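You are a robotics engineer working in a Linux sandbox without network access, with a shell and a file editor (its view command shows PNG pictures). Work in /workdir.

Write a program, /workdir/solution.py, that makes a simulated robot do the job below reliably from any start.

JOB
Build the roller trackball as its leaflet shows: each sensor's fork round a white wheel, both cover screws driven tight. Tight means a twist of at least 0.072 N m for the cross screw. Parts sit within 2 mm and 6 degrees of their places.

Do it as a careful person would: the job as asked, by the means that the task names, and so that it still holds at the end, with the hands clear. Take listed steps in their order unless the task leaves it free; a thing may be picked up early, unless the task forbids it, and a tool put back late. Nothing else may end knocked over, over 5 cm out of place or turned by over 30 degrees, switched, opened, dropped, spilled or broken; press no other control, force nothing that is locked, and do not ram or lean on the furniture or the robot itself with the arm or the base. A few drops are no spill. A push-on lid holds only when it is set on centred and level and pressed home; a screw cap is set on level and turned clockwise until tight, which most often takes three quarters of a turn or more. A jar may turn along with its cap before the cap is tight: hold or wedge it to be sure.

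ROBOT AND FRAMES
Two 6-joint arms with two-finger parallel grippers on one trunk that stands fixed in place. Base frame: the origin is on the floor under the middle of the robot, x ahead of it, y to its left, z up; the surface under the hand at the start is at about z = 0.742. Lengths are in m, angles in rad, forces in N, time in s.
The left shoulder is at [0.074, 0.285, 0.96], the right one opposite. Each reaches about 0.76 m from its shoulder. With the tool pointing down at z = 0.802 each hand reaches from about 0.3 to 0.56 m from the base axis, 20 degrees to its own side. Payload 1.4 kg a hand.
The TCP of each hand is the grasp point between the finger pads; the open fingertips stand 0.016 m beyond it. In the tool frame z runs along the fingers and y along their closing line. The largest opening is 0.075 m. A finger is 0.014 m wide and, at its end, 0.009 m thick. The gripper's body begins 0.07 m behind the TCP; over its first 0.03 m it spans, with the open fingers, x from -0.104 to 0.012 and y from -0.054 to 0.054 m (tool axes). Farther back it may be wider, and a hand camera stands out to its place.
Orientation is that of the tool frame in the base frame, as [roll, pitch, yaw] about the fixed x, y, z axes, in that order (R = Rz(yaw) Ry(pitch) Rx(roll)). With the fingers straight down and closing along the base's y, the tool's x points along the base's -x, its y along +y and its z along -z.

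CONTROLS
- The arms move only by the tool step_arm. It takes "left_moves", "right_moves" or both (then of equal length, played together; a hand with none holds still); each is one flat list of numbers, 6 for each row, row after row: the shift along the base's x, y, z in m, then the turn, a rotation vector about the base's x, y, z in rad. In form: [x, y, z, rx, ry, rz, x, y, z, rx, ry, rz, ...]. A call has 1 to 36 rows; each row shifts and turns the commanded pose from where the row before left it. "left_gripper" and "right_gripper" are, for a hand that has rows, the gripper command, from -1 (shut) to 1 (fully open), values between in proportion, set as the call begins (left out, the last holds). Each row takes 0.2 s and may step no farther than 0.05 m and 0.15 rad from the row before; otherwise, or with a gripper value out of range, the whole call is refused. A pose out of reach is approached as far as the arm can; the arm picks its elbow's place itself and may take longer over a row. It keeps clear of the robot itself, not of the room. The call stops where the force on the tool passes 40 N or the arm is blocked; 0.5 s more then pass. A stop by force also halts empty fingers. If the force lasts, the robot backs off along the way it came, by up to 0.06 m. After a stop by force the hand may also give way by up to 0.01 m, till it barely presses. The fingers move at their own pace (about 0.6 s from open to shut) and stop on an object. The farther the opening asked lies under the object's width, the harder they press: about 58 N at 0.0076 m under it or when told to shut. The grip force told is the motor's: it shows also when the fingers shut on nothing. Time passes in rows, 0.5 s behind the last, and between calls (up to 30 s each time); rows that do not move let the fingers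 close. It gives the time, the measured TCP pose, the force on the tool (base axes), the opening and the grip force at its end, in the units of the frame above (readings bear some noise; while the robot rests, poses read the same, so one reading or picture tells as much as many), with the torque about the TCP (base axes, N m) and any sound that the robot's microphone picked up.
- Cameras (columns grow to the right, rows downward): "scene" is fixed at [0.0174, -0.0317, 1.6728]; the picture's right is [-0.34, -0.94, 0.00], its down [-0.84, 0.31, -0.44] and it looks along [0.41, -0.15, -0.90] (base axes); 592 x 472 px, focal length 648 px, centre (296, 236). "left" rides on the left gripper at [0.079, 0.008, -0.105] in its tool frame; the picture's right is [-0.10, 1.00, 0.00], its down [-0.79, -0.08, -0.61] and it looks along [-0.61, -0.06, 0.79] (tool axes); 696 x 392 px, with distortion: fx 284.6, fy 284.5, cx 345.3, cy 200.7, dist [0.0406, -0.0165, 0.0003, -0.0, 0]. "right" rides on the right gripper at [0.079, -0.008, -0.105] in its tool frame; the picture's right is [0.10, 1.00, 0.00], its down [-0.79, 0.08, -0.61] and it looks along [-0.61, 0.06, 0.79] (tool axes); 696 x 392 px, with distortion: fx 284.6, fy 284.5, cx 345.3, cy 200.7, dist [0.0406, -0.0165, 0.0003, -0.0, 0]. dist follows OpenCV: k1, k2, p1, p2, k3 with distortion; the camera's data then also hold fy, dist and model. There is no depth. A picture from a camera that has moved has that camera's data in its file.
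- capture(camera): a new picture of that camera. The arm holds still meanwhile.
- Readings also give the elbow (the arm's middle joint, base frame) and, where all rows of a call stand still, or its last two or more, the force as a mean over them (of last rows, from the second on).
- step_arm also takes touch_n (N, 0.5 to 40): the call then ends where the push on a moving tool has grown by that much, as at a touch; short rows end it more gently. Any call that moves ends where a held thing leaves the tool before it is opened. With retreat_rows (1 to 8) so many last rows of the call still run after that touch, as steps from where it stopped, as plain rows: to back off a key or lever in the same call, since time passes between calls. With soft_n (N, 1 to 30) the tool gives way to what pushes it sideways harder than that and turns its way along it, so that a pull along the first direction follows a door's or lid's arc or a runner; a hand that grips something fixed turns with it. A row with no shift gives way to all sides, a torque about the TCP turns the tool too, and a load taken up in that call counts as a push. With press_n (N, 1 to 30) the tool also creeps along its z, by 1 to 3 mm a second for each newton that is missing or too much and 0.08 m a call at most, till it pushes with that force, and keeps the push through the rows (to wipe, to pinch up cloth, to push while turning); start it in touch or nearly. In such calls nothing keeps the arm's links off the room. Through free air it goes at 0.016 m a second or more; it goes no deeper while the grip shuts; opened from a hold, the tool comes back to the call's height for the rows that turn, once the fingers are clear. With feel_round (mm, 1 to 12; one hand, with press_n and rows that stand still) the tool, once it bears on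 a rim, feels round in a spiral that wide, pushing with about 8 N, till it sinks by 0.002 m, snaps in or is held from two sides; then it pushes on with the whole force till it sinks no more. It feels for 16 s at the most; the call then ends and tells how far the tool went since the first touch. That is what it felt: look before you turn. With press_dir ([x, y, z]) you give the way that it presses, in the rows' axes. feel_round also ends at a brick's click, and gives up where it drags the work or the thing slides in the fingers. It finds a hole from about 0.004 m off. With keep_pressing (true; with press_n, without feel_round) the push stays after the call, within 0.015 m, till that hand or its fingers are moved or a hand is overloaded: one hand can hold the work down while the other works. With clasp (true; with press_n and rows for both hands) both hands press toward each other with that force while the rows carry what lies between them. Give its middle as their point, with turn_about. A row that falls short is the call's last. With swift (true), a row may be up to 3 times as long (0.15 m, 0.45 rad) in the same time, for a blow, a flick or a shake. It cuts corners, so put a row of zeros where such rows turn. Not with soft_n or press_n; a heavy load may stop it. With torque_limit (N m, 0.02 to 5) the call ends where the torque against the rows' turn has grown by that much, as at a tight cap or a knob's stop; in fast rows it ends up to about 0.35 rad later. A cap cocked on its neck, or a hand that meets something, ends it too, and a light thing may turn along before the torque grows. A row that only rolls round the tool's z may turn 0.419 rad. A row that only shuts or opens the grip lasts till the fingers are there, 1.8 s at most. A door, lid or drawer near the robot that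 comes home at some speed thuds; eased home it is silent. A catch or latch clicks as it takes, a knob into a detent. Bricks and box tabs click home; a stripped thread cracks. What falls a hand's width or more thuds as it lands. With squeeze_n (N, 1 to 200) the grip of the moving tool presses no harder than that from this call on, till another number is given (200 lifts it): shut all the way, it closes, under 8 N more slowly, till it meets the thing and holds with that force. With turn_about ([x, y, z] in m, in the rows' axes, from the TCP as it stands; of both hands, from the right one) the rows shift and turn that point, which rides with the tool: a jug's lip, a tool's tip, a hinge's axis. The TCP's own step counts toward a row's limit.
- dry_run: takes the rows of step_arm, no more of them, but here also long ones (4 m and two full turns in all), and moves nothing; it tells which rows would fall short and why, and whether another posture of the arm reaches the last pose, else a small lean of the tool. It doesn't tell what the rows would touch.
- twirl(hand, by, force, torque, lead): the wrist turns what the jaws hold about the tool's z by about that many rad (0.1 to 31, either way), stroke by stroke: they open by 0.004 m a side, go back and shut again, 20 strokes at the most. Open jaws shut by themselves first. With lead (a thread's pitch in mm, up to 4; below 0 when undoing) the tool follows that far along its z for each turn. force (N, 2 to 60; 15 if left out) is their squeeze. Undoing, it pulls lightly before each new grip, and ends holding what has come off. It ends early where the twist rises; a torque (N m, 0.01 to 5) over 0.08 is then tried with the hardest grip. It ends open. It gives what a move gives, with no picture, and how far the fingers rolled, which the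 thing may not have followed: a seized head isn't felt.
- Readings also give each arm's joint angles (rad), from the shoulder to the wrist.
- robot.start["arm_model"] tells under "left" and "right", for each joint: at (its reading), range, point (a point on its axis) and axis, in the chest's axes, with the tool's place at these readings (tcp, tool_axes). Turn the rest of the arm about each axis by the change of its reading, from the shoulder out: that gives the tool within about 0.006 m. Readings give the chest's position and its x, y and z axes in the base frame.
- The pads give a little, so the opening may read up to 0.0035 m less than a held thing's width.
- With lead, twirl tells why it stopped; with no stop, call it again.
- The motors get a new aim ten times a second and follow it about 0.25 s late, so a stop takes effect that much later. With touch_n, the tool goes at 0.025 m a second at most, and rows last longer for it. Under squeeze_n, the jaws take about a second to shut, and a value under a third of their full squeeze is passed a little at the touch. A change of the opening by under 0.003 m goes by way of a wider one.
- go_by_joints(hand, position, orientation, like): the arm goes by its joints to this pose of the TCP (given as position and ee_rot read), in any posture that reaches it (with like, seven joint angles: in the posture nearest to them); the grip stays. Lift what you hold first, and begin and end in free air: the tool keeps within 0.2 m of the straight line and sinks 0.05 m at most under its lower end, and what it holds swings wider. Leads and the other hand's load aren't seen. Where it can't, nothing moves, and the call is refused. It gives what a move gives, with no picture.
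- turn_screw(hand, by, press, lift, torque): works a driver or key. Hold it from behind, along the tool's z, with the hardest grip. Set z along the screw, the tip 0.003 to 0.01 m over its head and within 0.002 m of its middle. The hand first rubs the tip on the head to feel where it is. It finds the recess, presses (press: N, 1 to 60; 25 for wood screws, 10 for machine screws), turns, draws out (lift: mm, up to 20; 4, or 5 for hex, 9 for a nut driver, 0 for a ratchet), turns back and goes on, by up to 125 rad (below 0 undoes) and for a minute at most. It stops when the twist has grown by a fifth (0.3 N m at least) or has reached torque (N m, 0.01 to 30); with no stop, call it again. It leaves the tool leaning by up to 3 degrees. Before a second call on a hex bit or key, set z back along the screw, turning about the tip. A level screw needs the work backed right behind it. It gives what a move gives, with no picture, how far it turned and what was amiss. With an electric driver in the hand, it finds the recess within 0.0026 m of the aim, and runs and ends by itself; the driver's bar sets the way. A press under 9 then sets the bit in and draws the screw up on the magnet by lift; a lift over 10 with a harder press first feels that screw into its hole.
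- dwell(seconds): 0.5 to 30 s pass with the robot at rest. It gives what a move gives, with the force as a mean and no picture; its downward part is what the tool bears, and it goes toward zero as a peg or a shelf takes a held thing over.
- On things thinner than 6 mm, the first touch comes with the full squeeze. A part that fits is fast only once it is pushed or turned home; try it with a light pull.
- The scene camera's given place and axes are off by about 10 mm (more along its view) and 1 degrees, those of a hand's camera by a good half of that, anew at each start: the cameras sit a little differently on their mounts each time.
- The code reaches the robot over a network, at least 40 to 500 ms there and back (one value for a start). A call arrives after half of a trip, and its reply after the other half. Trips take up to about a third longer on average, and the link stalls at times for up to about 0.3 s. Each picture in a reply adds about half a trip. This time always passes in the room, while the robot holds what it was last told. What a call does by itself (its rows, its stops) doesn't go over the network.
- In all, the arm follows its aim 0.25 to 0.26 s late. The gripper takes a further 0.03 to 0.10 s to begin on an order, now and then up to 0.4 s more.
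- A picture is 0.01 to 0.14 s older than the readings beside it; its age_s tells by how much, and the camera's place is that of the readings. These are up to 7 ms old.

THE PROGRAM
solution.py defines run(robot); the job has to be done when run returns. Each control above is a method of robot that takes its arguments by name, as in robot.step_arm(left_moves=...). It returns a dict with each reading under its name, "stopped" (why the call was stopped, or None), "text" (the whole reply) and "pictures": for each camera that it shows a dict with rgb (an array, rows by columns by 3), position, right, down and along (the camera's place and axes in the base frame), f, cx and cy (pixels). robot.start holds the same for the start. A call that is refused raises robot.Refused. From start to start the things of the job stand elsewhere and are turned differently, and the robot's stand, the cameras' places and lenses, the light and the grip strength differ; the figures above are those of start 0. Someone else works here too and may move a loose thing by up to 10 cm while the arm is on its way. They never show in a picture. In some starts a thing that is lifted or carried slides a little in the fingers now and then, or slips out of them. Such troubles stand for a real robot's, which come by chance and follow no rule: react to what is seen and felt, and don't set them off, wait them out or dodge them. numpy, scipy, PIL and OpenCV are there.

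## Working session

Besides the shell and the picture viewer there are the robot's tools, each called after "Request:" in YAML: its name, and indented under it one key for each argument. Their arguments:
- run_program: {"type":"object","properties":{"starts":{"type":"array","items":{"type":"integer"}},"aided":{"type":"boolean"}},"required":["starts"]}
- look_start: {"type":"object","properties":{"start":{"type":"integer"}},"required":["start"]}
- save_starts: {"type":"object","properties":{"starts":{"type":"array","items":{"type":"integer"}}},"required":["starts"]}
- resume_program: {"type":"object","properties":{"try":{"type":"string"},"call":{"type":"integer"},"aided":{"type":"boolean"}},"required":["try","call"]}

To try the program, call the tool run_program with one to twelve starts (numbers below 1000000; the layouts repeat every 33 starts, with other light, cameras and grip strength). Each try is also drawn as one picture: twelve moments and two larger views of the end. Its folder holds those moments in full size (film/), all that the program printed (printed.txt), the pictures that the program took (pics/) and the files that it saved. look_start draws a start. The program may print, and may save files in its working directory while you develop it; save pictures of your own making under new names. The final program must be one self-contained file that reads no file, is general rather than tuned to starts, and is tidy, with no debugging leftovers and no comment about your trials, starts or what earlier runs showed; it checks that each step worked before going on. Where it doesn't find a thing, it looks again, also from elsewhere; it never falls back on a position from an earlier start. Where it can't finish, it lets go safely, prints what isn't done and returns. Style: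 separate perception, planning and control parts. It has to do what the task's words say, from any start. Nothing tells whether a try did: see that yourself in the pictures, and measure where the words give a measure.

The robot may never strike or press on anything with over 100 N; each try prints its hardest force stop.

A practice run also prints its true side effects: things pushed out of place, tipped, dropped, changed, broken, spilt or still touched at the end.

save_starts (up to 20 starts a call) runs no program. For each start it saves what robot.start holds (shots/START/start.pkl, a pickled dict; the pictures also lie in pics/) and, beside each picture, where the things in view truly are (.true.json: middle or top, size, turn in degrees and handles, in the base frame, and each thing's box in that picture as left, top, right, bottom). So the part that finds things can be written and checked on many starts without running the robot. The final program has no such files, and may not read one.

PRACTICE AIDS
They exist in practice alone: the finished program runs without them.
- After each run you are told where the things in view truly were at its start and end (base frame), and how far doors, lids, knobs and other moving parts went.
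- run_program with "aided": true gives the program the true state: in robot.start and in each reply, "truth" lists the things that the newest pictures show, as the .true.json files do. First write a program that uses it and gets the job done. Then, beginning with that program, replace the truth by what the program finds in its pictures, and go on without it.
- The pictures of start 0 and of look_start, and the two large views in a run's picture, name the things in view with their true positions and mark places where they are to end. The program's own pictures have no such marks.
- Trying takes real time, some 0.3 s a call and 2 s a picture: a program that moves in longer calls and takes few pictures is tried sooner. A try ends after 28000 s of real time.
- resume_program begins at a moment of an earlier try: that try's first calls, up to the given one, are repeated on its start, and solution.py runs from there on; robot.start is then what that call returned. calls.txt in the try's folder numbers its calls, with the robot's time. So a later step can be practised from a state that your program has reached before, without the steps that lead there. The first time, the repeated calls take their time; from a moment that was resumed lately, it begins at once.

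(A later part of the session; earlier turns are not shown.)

```bash
cd /workdir; cat src/h_plan.py src/i_arm.py
```

```text
# ======================================================================================
# Planning
# ======================================================================================

class Trouble(Exception):
    """A step cannot go on as planned."""


def tool_down(x, y, z, yaw=0.0, pitch=0.0):
    """A tool's pose with the fingers down; a pitch (degrees) swings them away from the camera's side."""
    return flat(x, y, yaw * DEG, z) @ turn(y=np.pi - pitch * DEG)


def skin(pieces, spacing):
    """Points on the faces of convex pieces, about a spacing (mm) apart."""
    clouds = []
    for points, _ in pieces:
        for a, b, c in points[ConvexHull(points).simplices]:
            count = int(max(np.linalg.norm([a - b, b - c, c - a], axis=1)) / spacing * 1.5) + 1
            u, v = np.array([(i, j) for i in range(count + 1) for j in range(count + 1 - i)]).T / count
            clouds.append(a + np.outer(u, b - a) + np.outer(v, c - a))
    cloud = np.vstack([points for points, _ in pieces] + clouds)
    return cloud[np.unique(np.floor(cloud / spacing), axis=0, return_index=True)[1]] * MM


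@functools.lru_cache(maxsize=None)
def hand_skin(name, opening):
    """Points on a hand, its camera and its wrist, in the tool's frame, at an opening in mm."""
    pads = [box((-7, 6), (way * opening / 2, way * (opening / 2 + 6)), (-9, 15), "finger") for way in (1, -1)]
    fingers = finger_pieces(opening)
    camera = rod([(35 * np.sin(a) - 105, 35 * np.cos(a)) for a in np.linspace(-1.4, 1.4, 5)], "finger",
                 at=(79, 8 if name == "left" else -8), sides=8)
    body = [box((-104, 12), (-54, 54), (-100, -62), "finger"), box((-100, 45), (-60, 60), (-135, -100), "finger"),
            rod([(-200, 45), (-135, 45)], "finger", at=(-44, 0), sides=8), camera]
    return np.vstack([skin(pads + fingers[::2], 4), skin(fingers[1::2], 10), skin(body, 22)])


class Grip:
    """A way to hold a thing: the tool's pose in its frame, and its width between the pads."""

    def __init__(self, frame, width, opening, cost=0.0):
        self.frame, self.width, self.opening, self.cost = frame, width, opening, cost


def pinch(point, depth, yaw, pitch, tilt=0.0):
    """The tool's pose that pinches a point (mm), with the fingertips reaching a depth below it."""
    along = 15 - (depth - 5 * abs(np.sin(pitch * DEG))) / np.cos(pitch * DEG)
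    return spot(*point, yaw) @ turn(x=tilt * DEG) @ turn(y=np.pi - pitch * DEG) @ spot(1, 0, -along)


@functools.lru_cache(maxsize=None)
def grips_of(shape):
    """The grips from above on each kind of part."""
    pitches, round_about = (-10, 0, 10, 20, 30, 40), range(0, 360, 15)
    if shape in (ENCODER, IDLER):
        grips = [(pinch((0, 0, 0), 4.5, yaw, pitch, tilt), 11.6, 7, abs(tilt) / 40)
                 for yaw in (0, 180) for pitch in pitches for tilt in (-24, -12, 0, 12, 24)]
    elif shape is SENSOR:
        grips = [(pinch((0, 0, 27.9 - reach / 2), reach / 2, yaw, pitch), 16 if yaw % 180 else 9.6, 7, (11 - reach) / 5)
                 for yaw in range(0, 360, 90) for pitch in pitches for reach in (7.5, 11)]
    elif shape is BALL:
        grips = [(pinch((0, 0, 0), 8, yaw, pitch), 50.4, 12, 0) for yaw in round_about for pitch in pitches]
    elif shape is COVER:
        grips = [(pinch((0, 0, 28.2), 3.6, yaw, pitch), 57.8, 10, 1 - np.cos(4 * yaw * DEG))
                 for yaw in round_about for pitch in pitches[:-1]]
    elif shape is SCREW:
        grips = [(pinch((0, 0, -2), 4, yaw, pitch), 9, 8, 0) for yaw in round_about for pitch in pitches]
    else:
        grips = [(pinch((*hole, 34.5), 5.5, yaw, pitch), 14, 10, 2 - 2 * abs(np.cos((yaw - 45) * DEG)))
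                 for hole in SCREW_HOLES for yaw in round_about for pitch in pitches[:-1]]
    return [Grip(frame, width * MM, (width + margin) * MM, cost) for frame, width, margin, cost in grips]


def symmetries_of(shape):
    """The turns of a part that make no difference to how it sits."""
    spins = [turn(x=tilt * DEG) for tilt in (-24, -12, 0, 12, 24)]
    if shape in (ENCODER, IDLER):
        return spins + [turn(z=np.pi) @ spin for spin in spins if shape is IDLER]
    return [turn(z=yaw * DEG) for yaw in range(0, 360, {BALL: 15, SCREW: 15, COVER: 180}.get(shape, 360))]


class Planner:
    """Judges poses by reach and clearance, and chooses grips and ways."""

    ROOM = 14 * MM
    HOVER = 35 * MM
    SCREW_REACH = 0.37

    def __init__(self, world, survey):
        self.world, self.survey = world, survey

    def clearance(self, points, skipped=()):
        """For each set of points, the least distance from the table and from the things on it."""
        cloud = points.reshape(-1, 3)
        heights = self.survey.heights[CHART.cells(cloud)]
        gaps = np.minimum((cloud[:, 2] - TABLE - heights) * np.where(heights > 0.04, 0.35, 1), self.ROOM)
        low = np.flatnonzero(cloud[:, 2] < TABLE + 0.09)
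        for thing in self.world.things.values():
            if not isinstance(thing.root(), Hand) and thing not in skipped and thing.carrier not in skipped:
                gaps[low] = np.minimum(gaps[low], thing.shape.gap(apply(inverse(thing.where()), cloud[low]), self.ROOM))
        return gaps.reshape(points.shape[:-1]).min(-1)

    def reach_cost(self, hand, joints):
        """Grows toward the joints' limits and toward the robot's own stand; infinite beyond them."""
        read = hand.read_of(joints)
        leeway, costs = hand.chain.leeway(read), np.full(joints.shape[:-1], np.inf)
        within = leeway > 0.06
        points = apply(hand.chain.tool_at(read[within]), hand_skin(hand.name, 75)[::-4][:110])
        stand = np.maximum(points[..., 0] - 0.17, points[..., 2] - 0.862).min(-1)
        costs[within] = (np.maximum(0.3 - leeway[within], 0) / 0.15) ** 2 \
            + np.where(stand > 0.008, (np.maximum(0.025 - stand, 0) / 0.012) ** 2, np.inf)
        return costs

    def ease(self, hand, tools, lift=HOVER):
        """The cost of reaching each of some tool poses from a height above it."""
        costs = self.reach_cost(hand, hand.chain.solve(tools))
        within = np.isfinite(costs)
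        costs[within] = np.maximum(costs[within], self.reach_cost(hand, hand.chain.solve(shift(z=lift) @ tools[within])))
        return costs + (1 + tools[..., 2, 2]) * 8

    def room_cost(self, hand, tool, grip, thing):
        """The cost of the narrow places round a hand that takes or leaves a thing."""
        cloud = np.vstack([hand_skin(hand.name, round(width / MM)) for width in (grip.width, grip.opening)])
        room = self.clearance(apply(np.array([tool, shift(z=12 * MM) @ tool]), cloud), (thing,)).min()
        return (max(7 * MM - room, 0) / (3.5 * MM)) ** 2 + 8 * (room < 0.3 * MM) if room > -1.2 * MM else np.inf

    def takings(self, thing, hands=HANDS):
        """The (cost, hand, grip) by which a thing can be taken, or the grip that holds it now."""
        if isinstance(thing.carrier, Hand):
            return [(0.0, thing.carrier, Grip(inverse(thing.frame), thing.grip.width, thing.grip.opening))]
        grips = grips_of(thing.shape)
        tools = thing.where() @ np.array([grip.frame for grip in grips])
        found = [(cost + grip.cost + self.room_cost(hand, tool, grip, thing), hand, grip)
                 for hand in (self.world.hands[name] for name in hands)
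                 for cost, tool, grip in zip(self.ease(hand, tools), tools, grips) if cost < 12]
        return [taking for taking in found if np.isfinite(taking[0])]

    def transfer(self, thing, seats, extra=0.0, lift=HOVER, hands=HANDS):
        """The best (cost, hand, grip, seat's index) for bringing a thing to one of some seats."""
        seats = np.array(seats)
        options = [(cost, hand, grip, index) for taking, hand, grip in self.takings(thing, hands)
                   for index, cost in enumerate(taking + extra + self.ease(hand, seats @ grip.frame, lift)) if cost < np.inf]
        best = (np.inf, None, None, None)
        for cost, hand, grip, index in sorted(options, key=lambda option: option[0])[:400]:
            if cost < best[0] - 0.3:
                cost += self.room_cost(hand, seats[index] @ grip.frame, grip, thing)
                best = min(best, (cost, hand, grip, index), key=lambda option: option[0])
        return best

    def free_poses(self, thing, places, yaws, margin):
        """The level poses, of some places and yaws, at which a thing has bare table under and round it."""
        free = self.survey.bare & (self.survey.heights == 0)
        for other in self.world.things.values():
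            if other.carrier is None and other is not thing:
                free &= ~footprint(other)
        low, high = thing.shape.corners.min(0) - margin, thing.shape.corners.max(0) + margin
        base = np.array([(x, y, 0) for x in np.linspace(low[0], high[0], 17) for y in np.linspace(low[1], high[1], 17)])
        poses = np.array([flat(*place, yaw) for place in places for yaw in yaws])
        return poses[free[CHART.cells(apply(poses, base))].all(1)]

    def relay(self, thing, seat):
        """Where to stand a part down so that it can be taken anew by a grip that suits its seat."""
        places = itertools.product(np.arange(0.26, 0.47, 0.025), np.arange(-0.36, 0.15, 0.025))
        poses = self.free_poses(thing, places, np.arange(0, 360, 30) * DEG, 20 * MM)
        onward = np.full(len(poses), np.inf)
        for hand, grip in itertools.product(self.world.hands.values(), grips_of(thing.shape)):
            cost = grip.cost + self.ease(hand, (seat @ grip.frame)[None])[0]
            if cost < 6 and len(poses):
                cost += self.room_cost(hand, seat @ grip.frame, grip, thing)
                onward = np.minimum(onward, cost + self.ease(hand, poses @ grip.frame))
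        if not np.isfinite(onward).any():
            raise Trouble(f"no place to regrip the {thing.name}")
        return poses, onward + np.linalg.norm(poses[:, :2, 3] - thing.where()[:2, 3], axis=1) * 2

    def fitting_costs(self, thing, seat, moves):
        """The cost of bringing a part to its seat, for each of some ways in which the housing may be moved."""
        costs = np.full(len(moves), np.inf)
        takings = sorted(self.takings(thing), key=lambda taking: taking[0])
        for name in HANDS:
            hand, options = self.world.hands[name], []
            for cost, _, grip in [taking for taking in takings if taking[1] is hand][:16]:
                for symmetry in symmetries_of(thing.shape):
                    tool = seat @ symmetry @ grip.frame
                    options.append((cost + self.room_cost(hand, tool, grip, thing), tool))
            for cost, tool in sorted(options, key=lambda option: option[0])[:30]:
                open_to_gain = cost < costs
                costs[open_to_gain] = np.minimum(costs[open_to_gain], cost + self.ease(hand, moves[open_to_gain] @ tool))
        return costs

    def stations(self, housing, groups):
        """Poses for the housing, its own first, and what the job costs at each; groups are (parts, seats)."""
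        here = housing.where()
        places = [here[:2, 3], *itertools.product(np.arange(0.27, 0.42, 0.02), np.arange(-0.26, 0.0, 0.02))]
        poses = self.free_poses(housing, places, yaw_of(here) + np.arange(0, 360, 15) * DEG, 5 * MM)
        poses = np.array([here] + [here @ turn(z=k * np.pi / 2) for k in (1, 2, 3)] + list(poses[::1 + len(poses) // 400]))
        costs = np.where(self.screw_reach(poses) > self.SCREW_REACH, 2.0, 0.0)
        for parts, seats in groups:
            table = [[np.minimum(self.fitting_costs(part, here @ seat, poses @ inverse(here)), 8 if part.shape is SENSOR else 50)
                      for seat in seats] for part in parts]
            costs += np.min([sum(row[index] for row, index in zip(table, order))
                             for order in itertools.permutations(range(len(seats)), len(parts))], 0)
        return poses, costs

    def screw_reach(self, poses):
        """How far the farther screw is from the right arm's base, for poses of the housing."""
        holes = apply(poses, np.c_[SCREW_HOLES, (0, 0)] * MM)
        return np.linalg.norm((holes - self.world.hands["right"].chain.base)[..., :2], axis=-1).max(-1)

    def vantage(self, place):
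        """The hand, and its pose, for a close look at a place."""
        sights = [(x, z, yaw, pitch) for x in (0, 35, 70) for z in (60, 95, 130) for yaw in range(0, 360, 30)
                  for pitch in (-10, 10, 30)]
        tools = np.array([tool_down(*place, yaw, pitch) @ spot(-x, 0, -z) for x, z, yaw, pitch in sights])
        options = [(cost + z / 25 + x / 70 + 0.5 * (hand.name == "left"), hand, tool) for hand in self.world.hands.values()
                   for cost, tool, (x, z, _, _) in zip(self.ease(hand, tools, 0), tools, sights) if cost < np.inf]
        for _, hand, tool in sorted(options, key=lambda option: option[0]):
            if self.clearance(apply(tool, hand_skin(hand.name, 75))) > 0.9 * self.ROOM:
                return hand, tool
        raise Trouble("a place is out of sight")

    def lifted(self, hand, joints, height):
        """Joint angles that raise the tool, drawing it in toward the shoulder where the reach needs it."""
        tool = hand.chain.tool_at(joints)
        inward = unit((hand.chain.base - tool[:3, 3]) * [1, 1, 0])
        tries = hand.chain.solve(np.array([pose(height * (UP + share * inward)) @ tool for share in (0, 0.4, 0.8, 1.4)]))
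        return tries[(self.reach_cost(hand, tries) + [0, 0.5, 1, 1.5]).argmin()]

    def way(self, hand, goal):
        """Joint angles to pass through, from where a hand is to a goal, clear of everything."""
        start, opening = hand.joints(), round(hand.opening / MM)
        cloud = [hand_skin(hand.name, opening)[::2]]
        cloud += [apply(thing.frame, thing.shape.points[::1 + len(thing.shape.points) // 150])
                  for thing in self.world.things.values() if thing.carrier is hand]
        home = hand.chain.solve(pose(hand.chain.base) @ turn(z=(start[0] + goal[0]) / 2) @ tool_down(0.29, 0, 0.93))
        home[5] = (start[5] + goal[5]) / 2
        best, least = None, np.inf
        for height, detour in itertools.chain(itertools.product((0, 0.03, 0.06, 0.1), [[]]), [(0.04, [home])]):
            stations = [start, self.lifted(hand, start, height), *detour, self.lifted(hand, goal, height), goal] \
                if height else [start, goal]
            path = np.vstack([np.linspace(a, b, 3 + int(np.abs(b - a).max() / 0.06)) for a, b in zip(stations, stations[1:])])
            room = self.clearance(apply(hand.chain.tool_at(path), np.vstack(cloud)))
            allowed = min(room[0], room[-1], self.ROOM)
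            cost = 20 * height + len(detour) + np.maximum(allowed - room, 0).max() / (2 * MM) \
                + 100 * np.isinf(self.reach_cost(hand, path[2:-1])).any() + 100 * (room.min() < min(allowed, 2 * MM) - MM)
            if cost < least:
                best, least = stations[1:], cost
            if least <= 20 * (height + 0.03):
                break
        if least > 100:
            raise Trouble(f"no clear way for the {hand.name} hand")
        return best


# ======================================================================================
# Control
# ======================================================================================

def eased(count):
    """Shares of a way, from just after its start to its end, that begin and end gently."""
    return (1 - np.cos(np.pi * np.arange(1, count + 1) / count)) / 2


class Arm:
    """Moves one soft arm: it leads each joint by its friction, and learns that friction as it goes."""

    STIFFNESS = np.array([80, 80, 80, 10, 10, 10])
    BANDS = np.array([8, 27, 16, 13.5, 13.5, 13.5]) * 1e-3
    SCATTER = np.array([1.5, 2.5, 2.5, 2.0, 2.0, 2.0]) * 1e-3

    def __init__(self, robot, world, name):
        self.robot, self.world, self.name = robot, world, name
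        self.hand, self.chain = world.hands[name], world.hands[name].chain
        self.command = self.chain.tool_at(self.hand.read)
        self.adrift = False
        self.friction = np.c_[[0, -3e-3, -3e-3, 0, 0, 0], self.BANDS]
        self.friction_spread = np.array([np.diag([3e-3, 0.2 * band]) ** 2 for band in self.BANDS])

    def call(self, control, **arguments):
        """Runs one of the robot's controls and takes in its readings."""
        reply = getattr(self.robot, control)(**arguments)
        for hand in self.world.hands.values():
            hand.note(reply)
        return reply

    def let_drift(self):
        """Notes that the robot has moved the commanded pose by itself."""
        self.command, self.adrift = self.chain.tool_at(self.hand.read), True

    def send(self, commands, **options):
        """Commands a row of joint readings, as steps of the tool."""
        rows = []
        for goal in self.chain.tool_at(np.array(commands)):
            gap = gap_between(self.command, goal)
            count = int(max(np.linalg.norm(gap[:3]) / 0.049, np.linalg.norm(gap[3:]) / 0.147)) + 1
            rows += [gap / count] * count
            self.command = goal
        for first in range(0, len(rows), 36):
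            reply = self.call("step_arm", **{self.name + "_moves": np.concatenate(rows[first:first + 36]).tolist()}, **options)
            reason = reply["stopped"] or next((key for key in reply if "out of reach" in key), None)
            if reason:
                self.let_drift()
                raise Trouble(reason)

    def follow(self, path, push=0.0, opening=None):
        """Takes the joints along a path of true angles, pushes down at its end, and leaves them slack."""
        start = at = self.hand.read
        centre, band = self.friction.T
        ways, commands = np.zeros(6), []
        for read in self.hand.read_of(np.array(path)):
            moving = np.abs(read - at) > 4e-4
            ways, at = np.where(moving, np.sign(read - at), ways), np.where(moving, read, at)
            commands.append(at + centre + ways * band)
        last = commands[-1]
        if push:
            load = -push * self.chain.jacobian(path[-1])[2] / self.STIFFNESS
            commands += [last + load / 2, last + load]
        commands += [commands[-1]] * 2 + [at + centre]
        self.send(np.clip(commands, *self.chain.limits.T), **self.jaws(opening))
        if not push and not self.adrift:
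            self.learn(ways, last - self.hand.read, np.abs(self.hand.read - start) > 2e-3)

    def learn(self, ways, leads, moved):
        for joint in np.flatnonzero(moved):
            slope = np.array([1, ways[joint]])
            spread = self.friction_spread[joint] + np.diag([0.4e-3, 0.3e-3]) ** 2
            gain = spread @ slope / (slope @ spread @ slope + self.SCATTER[joint] ** 2)
            self.friction[joint] += gain * np.clip(leads[joint] - slope @ self.friction[joint], -8e-3, 8e-3)
            self.friction_spread[joint] = spread - np.outer(gain, slope @ spread)

    def jaws(self, opening):
        return {} if opening is None else {self.name + "_gripper": float(np.clip(opening / 0.0375 - 1, -1, 1))}

    def set_jaws(self, opening, **options):
        self.send([self.chain.solve(self.command)] * 2, **self.jaws(opening), **options)

    def swing(self, stations, opening=None):
        """Moves by the joints through some stations."""
        stations = np.array([self.hand.joints(), *stations])
        places = self.chain.tool_at(stations)[:, :3, 3]
        rows = np.maximum(np.linalg.norm(np.diff(places, axis=0), axis=1) / 0.026,
                          np.abs(np.diff(stations, axis=0)).max(1) / 0.085) + 0.1
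        marks = np.r_[0, np.cumsum(rows)]
        shares = eased(int(marks[-1]) + 3) * marks[-1]
        self.follow(np.array([np.interp(shares, marks, column) for column in stations.T]).T, opening=opening)

    def line(self, goals, pace, start=None):
        """Joint angles along straight lines through some poses of the tool."""
        poses = [self.hand.where() if start is None else start]
        for goal in goals:
            gap = gap_between(poses[-1], goal)
            count = int(max(np.linalg.norm(gap[:3]) / pace, np.linalg.norm(gap[3:]) / (8 * pace))) + 2
            poses += [moved_by(poses[-1], gap * share) for share in eased(count)]
        path = self.chain.solve(np.array(poses[1:]))
        if self.chain.leeway(self.hand.read_of(path)).min() < -0.02:
            raise Trouble(f"the {self.name} hand cannot reach that far")
        return list(path)

    def slide(self, *goals, pace=6 * MM, push=0.0):
        self.follow(self.line(goals, pace), push)

    def rise(self, height, pace=6 * MM):
        self.slide(shift(z=height) @ self.hand.where(), pace=pace)

    def resync(self):
        """Makes the commanded pose known again; the hand has to be in free air."""
        tool = self.chain.tool_at(self.hand.read)
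        self.call("go_by_joints", hand=self.name, position=tool[:3, 3].tolist(),
                  orientation=Rotation.from_matrix(tool[:3, :3]).as_euler("xyz").tolist())
        self.command, self.adrift = tool, False
        self.set_jaws(None)

    def misfit(self, goal, point, size):
        """The weighted error at a point of the tool, and how each joint changes it."""
        tool, weights = self.hand.where(), np.array([1, 1, 1, 0.6 * size, 0.6 * size, size])
        slopes = adjoint(pose(-tool[:3, :3] @ point)) @ self.chain.jacobian(self.hand.joints())
        return weights * gap_between(tool @ pose(point), goal @ pose(point)), weights[:, None] * slopes

    def trim(self, goal, point, size, tolerance, landing=False):
        """Works off a small error with as few joints as will do; for a landing the shoulder is left to finish it."""
        for _ in range(6):
            error, slopes = self.misfit(goal, point, size)
            if landing:
                aside = np.eye(6) - np.outer(unit(slopes[:, 1]), unit(slopes[:, 1]))
                error, slopes = aside @ error, aside @ slopes
            if np.linalg.norm(error) < tolerance:
                return
            steps = [np.linalg.lstsq(slopes * used, error, rcond=1e-3)[0]
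                     for used in itertools.product((0, 1), (0,) if landing else (0, 1), *[(0, 1)] * 4) if any(used)]
            scatter = (0.6 * self.SCATTER * np.linalg.norm(slopes, axis=0)) ** 2
            step = min(steps, key=lambda step: np.sum((error - slopes @ step) ** 2) + scatter @ (np.abs(step) > 1e-9)
                       + (8 * MM) ** 2 * step @ step)
            self.follow([self.hand.joints() + step])

    def poised(self, goal, height):
        """The pose from which the shoulder alone brings the tool down by a height to a goal."""
        joints = self.chain.solve(goal)
        joints[1] += height / self.chain.jacobian(joints)[2, 1]
        return self.chain.tool_at(joints)

    def land(self, goal, point, depth, push):
        """Lowers the tool by the shoulder alone to the height of a goal, then straight on by a depth."""
        error, slopes = self.misfit(goal, point, 0)
        path = [self.hand.joints() + np.eye(6)[1] * share * error[2] / slopes[2, 1] for share in eased(5)]
        rim = self.chain.tool_at(path[-1])
        self.follow(path + [path[-1]] + self.line([shift(z=-depth) @ rim], 1.5 * MM, rim), push)

    def view(self):
        return View(self.hand, Picture(self.robot.capture(camera=self.name)["pictures"][self.name], self.hand.gain))
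```

```bash
cd /workdir; cat src/j_handle.py src/k_job.py; cat dev/harness.py dev/trailer.py dev/build.sh dev/lib.py dev/layout.py
```

```text
class Missing(Trouble):
    """A thing is not where it was believed to be."""

    def __init__(self, thing):
        super().__init__(f"the {thing.name} is not where it was expected")
        thing.lost = True


class Handler:
    """The skills that the steps of the job are made of: looking, taking, fitting and laying down."""

    OUTLOOKS = dict(right=[(0.25, -0.34, 0.97, 0, -14), (0.33, -0.34, 0.97, 0, 0), (0.41, -0.34, 0.97, 0, 17),
                           (0.41, -0.13, 0.97, 0, 17), (0.33, -0.13, 0.96, 0, 0), (0.25, -0.13, 0.97, 0, -14)],
                    left=[(0.25, 0.12, 0.97, 0, -14), (0.33, 0.12, 0.96, 0, 0), (0.41, 0.12, 0.97, 0, 17)])
    PARKS = dict(left=tool_down(0.25, 0.42, 0.98, 20), right=tool_down(0.25, -0.45, 0.98, -20))
    IN_JAWS = np.array([1.0 * MM, 0.2 * MM, 0.6 * MM, 0.6 * DEG, 2 * DEG, 0.6 * DEG])
    IN_SEAT = np.array([1.2 * MM, 1.2 * MM, 1.0 * MM, 1.5 * DEG, 1.5 * DEG, 2 * DEG])

    def __init__(self, robot):
        self.world = World(robot.start)
        self.things = self.world.things
        self.survey = Survey(self.world)
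        self.planner = Planner(self.world, self.survey)
        self.arms = {name: Arm(robot, self.world, name) for name in HANDS}

    def held_by(self, arm):
        return next((thing for thing in self.things.values() if thing.carrier is arm.hand), None)

    def travel(self, arm, goal, opening=None):
        """Takes a hand to a pose by a clear way."""
        if arm.adrift:
            arm.swing([self.planner.lifted(arm.hand, arm.hand.joints(), 0.05)])
            arm.resync()
        arm.swing(self.planner.way(arm.hand, arm.chain.solve(goal)), opening)

    def park(self, arm):
        if np.linalg.norm(gap_between(arm.hand.where(), self.PARKS[arm.name])[:3]) > 0.04:
            self.travel(arm, self.PARKS[arm.name], None if self.held_by(arm) else 0.075)

    def use(self, hand):
        """The arm of a hand, once the other arm is out of its way."""
        self.park(next(arm for arm in self.arms.values() if arm.hand is not hand))
        return self.arms[hand.name]

    def look_around(self):
        """Surveys the table with both hand cameras; returns the names of the large things not seen."""
        views = []
        for name, outlooks in self.OUTLOOKS.items():
            arm = self.use(self.world.hands[name])
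            for outlook in outlooks:
                goal = arm.chain.tool_at(arm.hand.true_of(arm.chain.solve(tool_down(*outlook))))
                self.travel(arm, goal, None if self.held_by(arm) else 0.075)
                views.append(arm.view())
        return self.survey.take_in(views)

    def look(self, arm, wanted=None):
        """Takes a picture and learns from the things on the table that it shows; one of them has to show."""
        view = arm.view()
        self.world.age(view)
        lying = [thing for thing in self.things.values() if thing.carrier is None and not thing.lost]
        for thing in sorted(lying, key=lambda thing: thing is wanted):
            if thing is wanted:
                if not self.world.observe(view, thing, least=0.4):
                    raise Missing(thing)
            elif thing in self.survey.wanted and view.shows(apply(thing.where(), thing.shape.points)).mean() > 0.45:
                self.world.observe(view, thing, least=0.6)
        return view

    def locate(self, arm, thing):
        """Looks at a thing that lies on the table or on another thing."""
        view = self.look(arm, thing.root())
        if thing.carrier and not self.world.inspect(view, thing, self.IN_SEAT):
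            raise Missing(thing)

    def check_held(self, view, thing, scale=1.0):
        """Measures how a thing sits in the jaws."""
        back = adjoint(inverse(thing.frame) @ spot(0, 0, 11))
        if not self.world.inspect(view, thing, back @ np.diag((scale * self.IN_JAWS) ** 2) @ back.T):
            raise Trouble(f"the {thing.name} does not sit in the hand as expected")

    def take(self, hand, thing, grip, squeeze=25, lift=Planner.HOVER):
        """Picks a thing up, and checks that it is in the hand."""
        arm = self.use(hand)
        if thing.carrier is None:
            self.world.loosen(thing, [1 * MM, 1 * MM, 0, 0, 0, 0.5 * DEG])
        self.travel(arm, shift(z=Planner.HOVER) @ thing.where() @ grip.frame, grip.opening)
        self.locate(arm, thing)
        arm.slide(shift(z=14 * MM) @ thing.where() @ grip.frame, thing.where() @ grip.frame)
        self.locate(arm, thing)
        arm.trim(thing.where() @ grip.frame, np.array([0, 0, 11 * MM]), 20 * MM, 0.7 * MM)
        base = thing.root()
        arm.set_jaws(0, squeeze_n=squeeze)
        if not -4.5 * MM < hand.opening - grip.width < 2 * MM:
            arm.set_jaws(grip.opening)
            arm.rise(Planner.HOVER)
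            raise Trouble(f"the jaws did not close on the {thing.name} as expected")
        # The jaws centre and square what they close on.
        offset = step_of(inverse(hand.where()) @ thing.where() @ grip.frame) * [1, 0, 1, 0, 1, thing.shape in (COVER, HOUSING)]
        thing.carrier, thing.frame, thing.grip = hand, nudge(offset) @ inverse(grip.frame), grip
        if base is not thing:
            self.world.loosen(base, [1 * MM, 1 * MM, 0, 0, 0, 0.5 * DEG])
        arm.slide(shift(z=8 * MM) @ hand.where(), shift(z=lift) @ hand.where())
        self.check_held(arm.view(), thing)

    def release(self, arm, thing, carrier):
        """Opens the jaws and lifts the hand off a thing."""
        arm.set_jaws(thing.grip.opening)
        if carrier is None:
            thing.frame, thing.carrier = levelled(thing.where(), LYING_DRIVER if thing.shape is DRIVER else np.eye(4)), None
            self.world.set_down(thing, 2 * MM)
        else:
            thing.hand_over(carrier)
        arm.slide(shift(z=14 * MM) @ arm.hand.where(), shift(z=Planner.HOVER) @ arm.hand.where())

    def lay_down(self, thing, place):
        """Sets a held thing down on the table, and looks where it has come to lie."""
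        arm = self.use(thing.carrier)
        self.travel(arm, shift(z=0.05 if thing.shape is HOUSING else Planner.HOVER) @ place @ inverse(thing.frame))
        self.check_held(self.look(arm), thing)
        goal = place @ inverse(thing.frame)
        arm.slide(shift(z=4 * MM) @ goal)
        arm.slide(shift(z=-1 * MM) @ goal, pace=1.5 * MM, push=1.0)
        self.release(arm, thing, None)
        self.locate(arm, thing)

    def insert(self, thing, seat, entry, lift, push):
        """Lowers a held part into its seat in the housing; it meets the seat's rim at a height over it."""
        arm, housing = self.use(thing.carrier), self.things["housing"]
        size = np.ptp(thing.shape.corners, axis=0)[:2].max() / 2

        def goal(height):
            return shift(z=height) @ housing.where() @ seat @ inverse(thing.frame)

        def above_seat():
            return (inverse(housing.where() @ seat) @ thing.where())[2, 3]

        self.travel(arm, goal(lift))
        self.check_held(self.look(arm, housing), thing)
        for attempt in range(5):
            tip = apply(thing.frame, [0, 0, thing.shape.corners[:, 2].min()])
            aside = spot(*(0.7 * min(attempt, 1) * np.array([np.cos(2.1 * attempt), np.sin(2.1 * attempt)])), 0)
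            arm.slide(*[goal(entry + 8 * MM)][:attempt == 0], arm.poised(aside @ goal(entry), 3.5 * MM))
            self.check_held(self.look(arm, housing), thing, 0.5)
            arm.trim(aside @ goal(entry), tip, size, 0.25 * MM, landing=True)
            depth = min(entry + 0.5 * MM, 3.5 * MM)
            arm.land(aside @ goal(entry), tip, depth, 1.0)
            self.world.loosen(housing, [0.7 * MM, 0.7 * MM, 0, 0, 0, 0.5 * DEG])
            if above_seat() < entry - 1.0 * MM:
                arm.slide(shift(z=-above_seat() - 1 * MM) @ arm.hand.where(), pace=2 * MM, push=push)
                self.check_held(self.look(arm), thing)
                if above_seat() < 1.2 * MM:
                    return self.release(arm, thing, housing)
            arm.rise(entry + 5 * MM - above_seat())
            self.check_held(self.look(arm, housing), thing, 2)
        arm.rise(lift - above_seat())
        raise Trouble(f"the {thing.name} does not go into its seat")


class Job(Handler):
    """The steps of the leaflet."""

    # For each kind of part: the height over its seat at which it meets the rim, and the height it comes from.
    ENTRIES = {ENCODER: (3.2 * MM, 0.03), IDLER: (3.2 * MM, 0.03), SENSOR: (10.4 * MM, 0.035), BALL: (1.5 * MM, 0.04),
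               COVER: (3.2 * MM, 0.055), SCREW: (6 * MM, 0.035)}

    def steps(self):
        return [("find the parts", self.find_parts),
                ("place the housing", self.place_housing),
                ("fit the first encoder roller", lambda: self.fit_one_of("encoder roller", ENCODER_SEATS)),
                ("fit the second encoder roller", lambda: self.fit_one_of("encoder roller", ENCODER_SEATS)),
                ("fit the idler roller", lambda: self.fit_one_of("idler roller", [IDLER_SEAT])),
                ("fit the first sensor", lambda: self.fit_one_of("sensor", SENSOR_SEATS)),
                ("fit the second sensor", lambda: self.fit_one_of("sensor", SENSOR_SEATS)),
                ("set the ball in", lambda: self.fit_one_of("ball", [BALL_SEAT])),
                ("put the cover on", lambda: self.fit_one_of("cover", [COVER_SEAT]))]

    def named(self, kind):
        return [thing for name, thing in self.things.items() if name.startswith(kind)]

    def find_parts(self):
        unseen = self.look_around()
        if unseen:
            raise Trouble("cannot see the " + " and the ".join(unseen))
        rest = self.things["rest"]
        rest.shape = REST
        for name, shape, frame in zip(("encoder roller 1", "encoder roller 2", "idler roller", "screw 1", "screw 2"),
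                                      (ENCODER, ENCODER, IDLER, SCREW, SCREW), ROLLER_RESTS + SCREW_RESTS):
            self.things.setdefault(name, Thing(name, shape, frame, rest))
        self.survey.chart()
        self.find_small(["ball"], BALL, self.survey.blobs(RED, 0.03, (1100, 3200)))
        self.find_small(["sensor 1", "sensor 2"], SENSOR, self.survey.blobs(GREEN, 0.022, (50, 800)))
        self.survey.chart()

    def find_small(self, names, shape, places):
        """Takes a close look at some places until the named things are found."""
        names = [name for name in names if name not in self.things]
        for place in places[:7]:
            if not names:
                return
            if any(np.linalg.norm((thing.where()[:3, 3] - place)[:2]) < 15 * MM for thing in self.things.values()):
                continue
            try:
                hand, tool = self.planner.vantage(place)
            except Trouble:
                continue
            arm = self.use(hand)
            self.travel(arm, tool, 0.075)
            view = self.look(arm)
            fit = self.survey.identify(view, shape, place, [shift(z=0.03 * (shape is BALL))])
            if fit.share > 0.55:
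                frame = view.camera() @ fit.frame
                thing = Thing(names.pop(0), shape, pose(frame[:3, 3]) if shape is BALL else levelled(frame))
                self.world.set_down(thing)
                self.world.observe(view, thing)
        if names:
            raise Trouble("cannot find the " + " and the ".join(names))

    def place_housing(self):
        """Turns and shifts the housing, where that brings its seats within easier reach."""
        housing = self.things["housing"]
        groups = [(self.named("encoder roller"), ENCODER_SEATS), (self.named("idler roller"), [IDLER_SEAT]),
                  (self.named("sensor"), SENSOR_SEATS)]
        for _ in range(3):
            poses, costs = self.planner.stations(housing, groups)
            cost, hand, grip, index = self.planner.transfer(housing, poses, costs, 0.05)
            if cost + 5 > costs[0]:
                return
            self.take(hand, housing, grip, 200, 0.05)
            self.lay_down(housing, poses[index])
            if costs[index] < costs.min() + 5:
                return

    def fit_one_of(self, kind, seats):
        """Brings one of the loose parts of a kind to one of the empty seats."""
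        housing = self.things["housing"]
        parts = [part for part in self.named(kind) if part.carrier is not housing]
        seats = [seat for seat in seats if not any(
            part.carrier is housing and np.linalg.norm((part.frame - seat)[:3, 3]) < 8 * MM for part in self.named(kind))]
        entry, lift = self.ENTRIES[parts[0].shape]
        turns = np.array(symmetries_of(parts[0].shape))

        def plan(part, seat):
            return self.planner.transfer(part, housing.where() @ seat @ turns, lift=lift)

        costs = np.array([[min(plan(part, seat)[0], 30) for seat in seats] for part in parts])
        order = min(itertools.permutations(range(len(seats))), key=lambda order: costs[range(len(parts)), order].sum())
        first = min(range(len(parts)), key=lambda k: (not isinstance(parts[k].carrier, Hand), costs[k, order[k]]))
        part, seat = parts[first], seats[order[first]]
        if part.shape is SENSOR and costs[first, order[first]] > 9:
            self.regrip(part, housing.where() @ seat)
        if not isinstance(part.carrier, Hand):
            _, hand, grip, _ = self.feasible(plan(part, seat), part)
            self.take(hand, part, grip, 200 if part.shape is COVER else 25)
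        self.insert(part, seat @ turns[self.feasible(plan(part, seat), part)[3]], entry, lift, 4.0)
        self.locate(self.arms[self.nearest_hand(part)], part)

    def nearest_hand(self, thing):
        return min(HANDS, key=lambda name: np.linalg.norm((self.world.hands[name].where() - thing.where())[:3, 3]))

    @staticmethod
    def feasible(plan, thing):
        if not np.isfinite(plan[0]):
            raise Trouble(f"there is no room or reach to move the {thing.name}")
        return plan

    def regrip(self, part, seat):
        """Stands a part down where it can be taken by a grip that suits its seat."""
        poses, onward = self.planner.relay(part, seat)
        _, hand, grip, index = self.feasible(self.planner.transfer(part, poses, onward), part)
        if part.carrier is not hand:
            self.take(hand, part, grip)
        self.lay_down(part, poses[index])


"""Dev wrapper: logs replies and fits, checkpoints each step, resumes from a checkpoint."""
import pickle,time,traceback,io,numpy as np,os
def dump(g,obj,f):
    shapes={id(v):k for k,v in g.items() if isinstance(v,g['Shape'])}
    class P(pickle.Pickler):
        def persistent_id(s,o):
            if isinstance(o,g['Shape']) and id(o) in shapes: return 'g:'+shapes[id(o)]
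            if isinstance(o,type) and g.get(o.__name__) is o and o.__module__==g['Shape'].__module__: return 'g:'+o.__name__
            if isinstance(o,Tap): return 'robot'
            if isinstance(o,g['View']): return 'none'
    P(f,protocol=4).dump(obj)
def load(g,f,robot=None):
    class U(pickle.Unpickler):
        def persistent_load(s,k): return robot if k=='robot' else None if k=='none' else g[k[2:]]
    return U(f).load()
class Tap:
    def __init__(s,robot,calls=0): s.robot=robot;s.start=robot.start;s.Refused=robot.Refused;s.calls=calls;s.log=[];s.pics=0;s.t=0
    def __getattr__(s,n):
        def f(**k):
            r=getattr(s.robot,n)(**k);s.calls+=1;s.t=r.get('time',s.t)
            if n=='capture': s.pics+=1
            s.log.append((s.calls,n,k,r))
            if n not in('capture','step_arm') or r.get('stopped'): say(f"#{s.calls} {n}: {r.get('stopped')} "+str({a:b for a,b in r.items() if not a.startswith(('left_','right_','chest')) and a not in('text','pictures','stopped','truth')})[:500])
            return r
        return f
OUT=[]
def say(*a): OUT.append(' '.join(map(str,a)));open('trace.txt','a').write(OUT[-1]+'\n')
def watch(g,tap,fits):
    np.set_printoptions(precision=1,suppress=True,linewidth=200);MM=1e-3;DEG=np.pi/180
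    def six(v): return '['+' '.join(f'{x:.1f}' for x in v/np.array([MM]*3+[DEG]*3))+']'
    g['six']=six;g['say']=say
    W=g['World'];A=g['Arm'];H=g['Handler']
    def wrap(C,n,after,before=None):
        o=getattr(C,n);o=getattr(o,'orig',o)
        def f(*a,**k):
            b=before(*a,**k) if before else None;r=o(*a,**k);after(r,b,*a,**k);return r
        f.orig=o;setattr(C,n,f)
    last={}
    def m(r,b,s,view,thing,spread,start=None):
        back=g['inverse'](view.camera());last.update(fit=r,guess=back@thing.where(),bodies=s.bodies(view,thing),up=back[:3,2],spread=spread)
    wrap(W,'match',m)
    def note(kind):
        def f(r,b,s,view,thing,*a,**k):
            F=last['fit'];c=getattr(view,'call',0)
            say(f"  #{c} {kind} {thing.name} {'ok' if r else 'FAIL'} {F.share:.2f} n{F.count:.0f} {six(g['step_of'](g['inverse'](last['guess'])@F.frame))}")
            fits.append(dict(call=c,name=thing.name,shape=thing.shape,frame=F.frame,guess=last['guess'],spread=last['spread'],up=last['up'],bodies=[(x if x is not view.jaws and len(x.pieces)!=5 else ('jaws',float(np.abs(x.pieces[0][0][:,1]).min()*2+.1)),y) for x,y in last['bodies']],gain=view.hand.gain,hand=view.hand.name))
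        return f
    wrap(W,'observe',note('obs'));wrap(W,'inspect',note('ins'))
    wrap(A,'view',lambda r,b,s:setattr(r,'call',tap.calls))
    def fo(r,b,s,path,push=0.,opening=None):
        e=g['gap_between'](s.chain.tool_at(path[-1]),s.hand.where());say(f"  #{tap.calls} {s.name[0]} move{len(path)}{' push' if push else ''} err {six(e)} at {s.hand.where()[:3,3]/MM}")
    wrap(A,'follow',fo)
    wrap(A,'set_jaws',lambda r,b,s,o,**k:say(f"  #{tap.calls} jaws {o} -> {s.hand.opening/MM:.1f} {tap.log[-1][3].get(s.name+'_finger_force')}N"))
    def rel(s,arm,thing,carrier): 
        if carrier is not None: say(f"  release {thing.name} at {six(g['step_of'](g['inverse'](carrier.where())@thing.where()))}")
    wrap(H,'release',lambda *a,**k:0,rel)
    wrap(H,'take',lambda *a,**k:0,lambda s,hand,thing,grip,*a,**k:say(f"  take {thing.name} {hand.name} tool z {(thing.where()@grip.frame)[:3,2].round(2).tolist()} x {(thing.where()@grip.frame)[:3,0].round(2).tolist()}"))
    wrap(g['Survey'],'identify',lambda r,b,s,view,shape,place,*a:say(f'  #{view.call} identify {place/MM} {r.share:.2f} n{r.count:.0f}'))
def run(g,robot,resume=None,stop=99,extra=None):
    t0=time.time();fits=[];first=0
    if resume:
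        calls=int(os.path.basename(resume).split('_')[2][:-4]);first=int(os.path.basename(resume).split('_')[1])
        tap=Tap(robot,calls);job=load(g,open(resume,'rb'),tap);job.survey.views=[]
    else: tap=Tap(robot);job=g['Job'](tap)
    watch(g,tap,fits)
    try:
        for i,(name,step) in enumerate(job.steps()):
            if i<first: continue
            with open(f'ck_{i}_{tap.calls}.pkl','wb') as f: dump(g,job,f)
            if i>=stop: break
            say(f'== {i} {name} (call {tap.calls}, t {tap.t:.0f}, real {time.time()-t0:.0f})')
            (job.attempt(name,step) if hasattr(job,'attempt') else step())
        if extra: exec(open(extra).read(),dict(g,job=job,tap=tap))
        print(f'reached the end: {tap.calls} calls, {tap.pics} pictures, t {tap.t:.0f}, real {time.time()-t0:.0f}')
    except Exception as e:
        say(traceback.format_exc());print('FAILED in',i,name,repr(e)[:200],'call',tap.calls)
    finally:
        with open('end.pkl','wb') as f: dump(g,job,f)
        with open('fits.pkl','wb') as f: dump(g,fits,f)
        import cv2
        for c,n,k,r in tap.log:
            for p in r.get('pictures',{}).values(): p['rgb']=cv2.imencode('.png',p['rgb'])[1] if p['rgb'].ndim==3 else p['rgb']
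        pickle.dump(([{k:v for k,v in tap.start.items()}],tap.log),open('log.pkl','wb'))


# ---- development only ----
import sys as _sys
_sys.path.insert(0, "/workdir/dev")
import harness as _harness
def run(robot):
    _harness.run(globals(), robot, **_DEV)
#!/bin/bash
# usage: dev/build.sh 'dict(resume=...,stop=...)'   (no argument: dev build from the start)
cd /workdir; cat src/[a-y]_*.py dev/trailer.py > solution.py; echo "_DEV = ${1:-dict()}" >> solution.py; python -m py_compile solution.py && python -m pyflakes solution.py 2>/dev/null | grep -v "import" | head
import sys,glob,pickle,json,os
sys.path.insert(0,'/workdir/tmp')
from mont import mont
for _f in sorted(glob.glob('/workdir/src/[a-y]_*.py')): exec(compile(open(_f).read(),_f,'exec'))
np.set_printoptions(precision=2,suppress=True,linewidth=200)
def shot(s): return pickle.load(open(f'/workdir/shots/{s}/start.pkl','rb'))
def truths(s):
    T={}
    for c in ('scene','left','right'):
        for t in json.load(open(f'/workdir/shots/{s}/pics/000_{c}.true.json'))['things']: T[(t['name'],tuple(t['centre']))]=t
    return list(T.values())
def rpose(r,h): return pose(r[h+'_position'],Rotation.from_euler('xyz',r[h+'_ee_rot']).as_matrix())
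def draw(pic,items,scale=3,roi=None,gamma=0.7,show=None):
    im=(255*np.clip(pic.rgb[:,:,::-1],0,1)**gamma).astype(np.uint8)
    E=[Edges(pic,s,f,[(a,b) for a,b,*_ in items if b is not f],u[0] if u else f[:3,2]) for s,f,*u in items[:show]]
    if roi is None:
        px=E[0].pixels;roi=[*np.maximum(px.min(0)-8,0).astype(int),*(px.max(0)+8).astype(int)]
    im=cv2.resize(im[roi[1]:roi[3],roi[0]:roi[2]],None,fx=scale,fy=scale,interpolation=cv2.INTER_CUBIC)
    for e in E:
        if len(e.index)==0: continue
        e.search(1.5,0)
        for p,w,o in zip(e.pixels,e.weights,e.offsets):
            c=(0,0,255) if w>0.4 and abs(o)<0.8 else (255,0,255)
            cv2.circle(im,tuple(np.rint(((p-roi[:2]+0.5)*scale-0.5)*16).astype(int)),(8 if scale<2 else 16) if scale<5 else 24,c,-1,cv2.LINE_AA,4)
    return im
from lib import *
def layout(s):
    """world + planner from the truth of a start"""
    st=shot(s);W=World(st);T=truths(s);S=Survey(W);N={t['name']:t for t in T}
    def put(n,sh,F): t=Thing(n,sh,F);W.set_down(t);return t
    def fl(t): return flat(*t['centre'][:2],t['yaw']*DEG)
    put('housing',HOUSING,fl(N['trackball housing']));put('cover',COVER,fl(N['trackball cover']))
    if 'blue screwdriver' in N: put('driver',DRIVER,fl(N['blue screwdriver'])@LYING_DRIVER)
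    e=N.get('brass idler roller')
    R=levelled(flat(*e['centre'][:2],(e['yaw']+90)*DEG)@inverse(ROLLER_RESTS[2]))
    if np.sin(yaw_of(R))>0: R=levelled(flat(*e['centre'][:2],(e['yaw']-90)*DEG)@inverse(ROLLER_RESTS[2]))
    rest=put('rest',REST,R)
    for n,sh,f in zip(('encoder 1','encoder 2','idler','screw 1','screw 2'),(ENCODER,ENCODER,IDLER,SCREW,SCREW),ROLLER_RESTS+SCREW_RESTS): W.things[n]=Thing(n,sh,f,rest)
    put('ball',BALL,shift(*N['red ball']['centre']))
    for i,t in enumerate([t for t in T if 'sensor' in t['name']][:2]): put(f'sensor {i+1}',SENSOR,fl(t))
    P=CHART.places(np.indices(CHART.size).transpose(1,2,0));L=apply(inverse(R),np.dstack([P,P[...,:1]*0+TABLE]))
    S.heights=np.clip(2.75*(L[...,1]-.052-.035),0,.27)*(P[...,1]>R[1,3]-.3)
    S.heights=np.maximum(S.heights,.06*((P[...,1]>.23)&(P[...,0]>.42)))
    for t in T:
        if 'tray' in t['name']: S.heights=np.maximum(S.heights,.04*(np.linalg.norm(P-t['centre'][:2],axis=2)<.035))
    S.bare=(S.heights==0)&(P[...,0]>W.things['housing'].frame[0,3]-.09)&(P[...,1]<.12)&(P[...,1]>-.5)
    return W,S,Planner(W,S)
```

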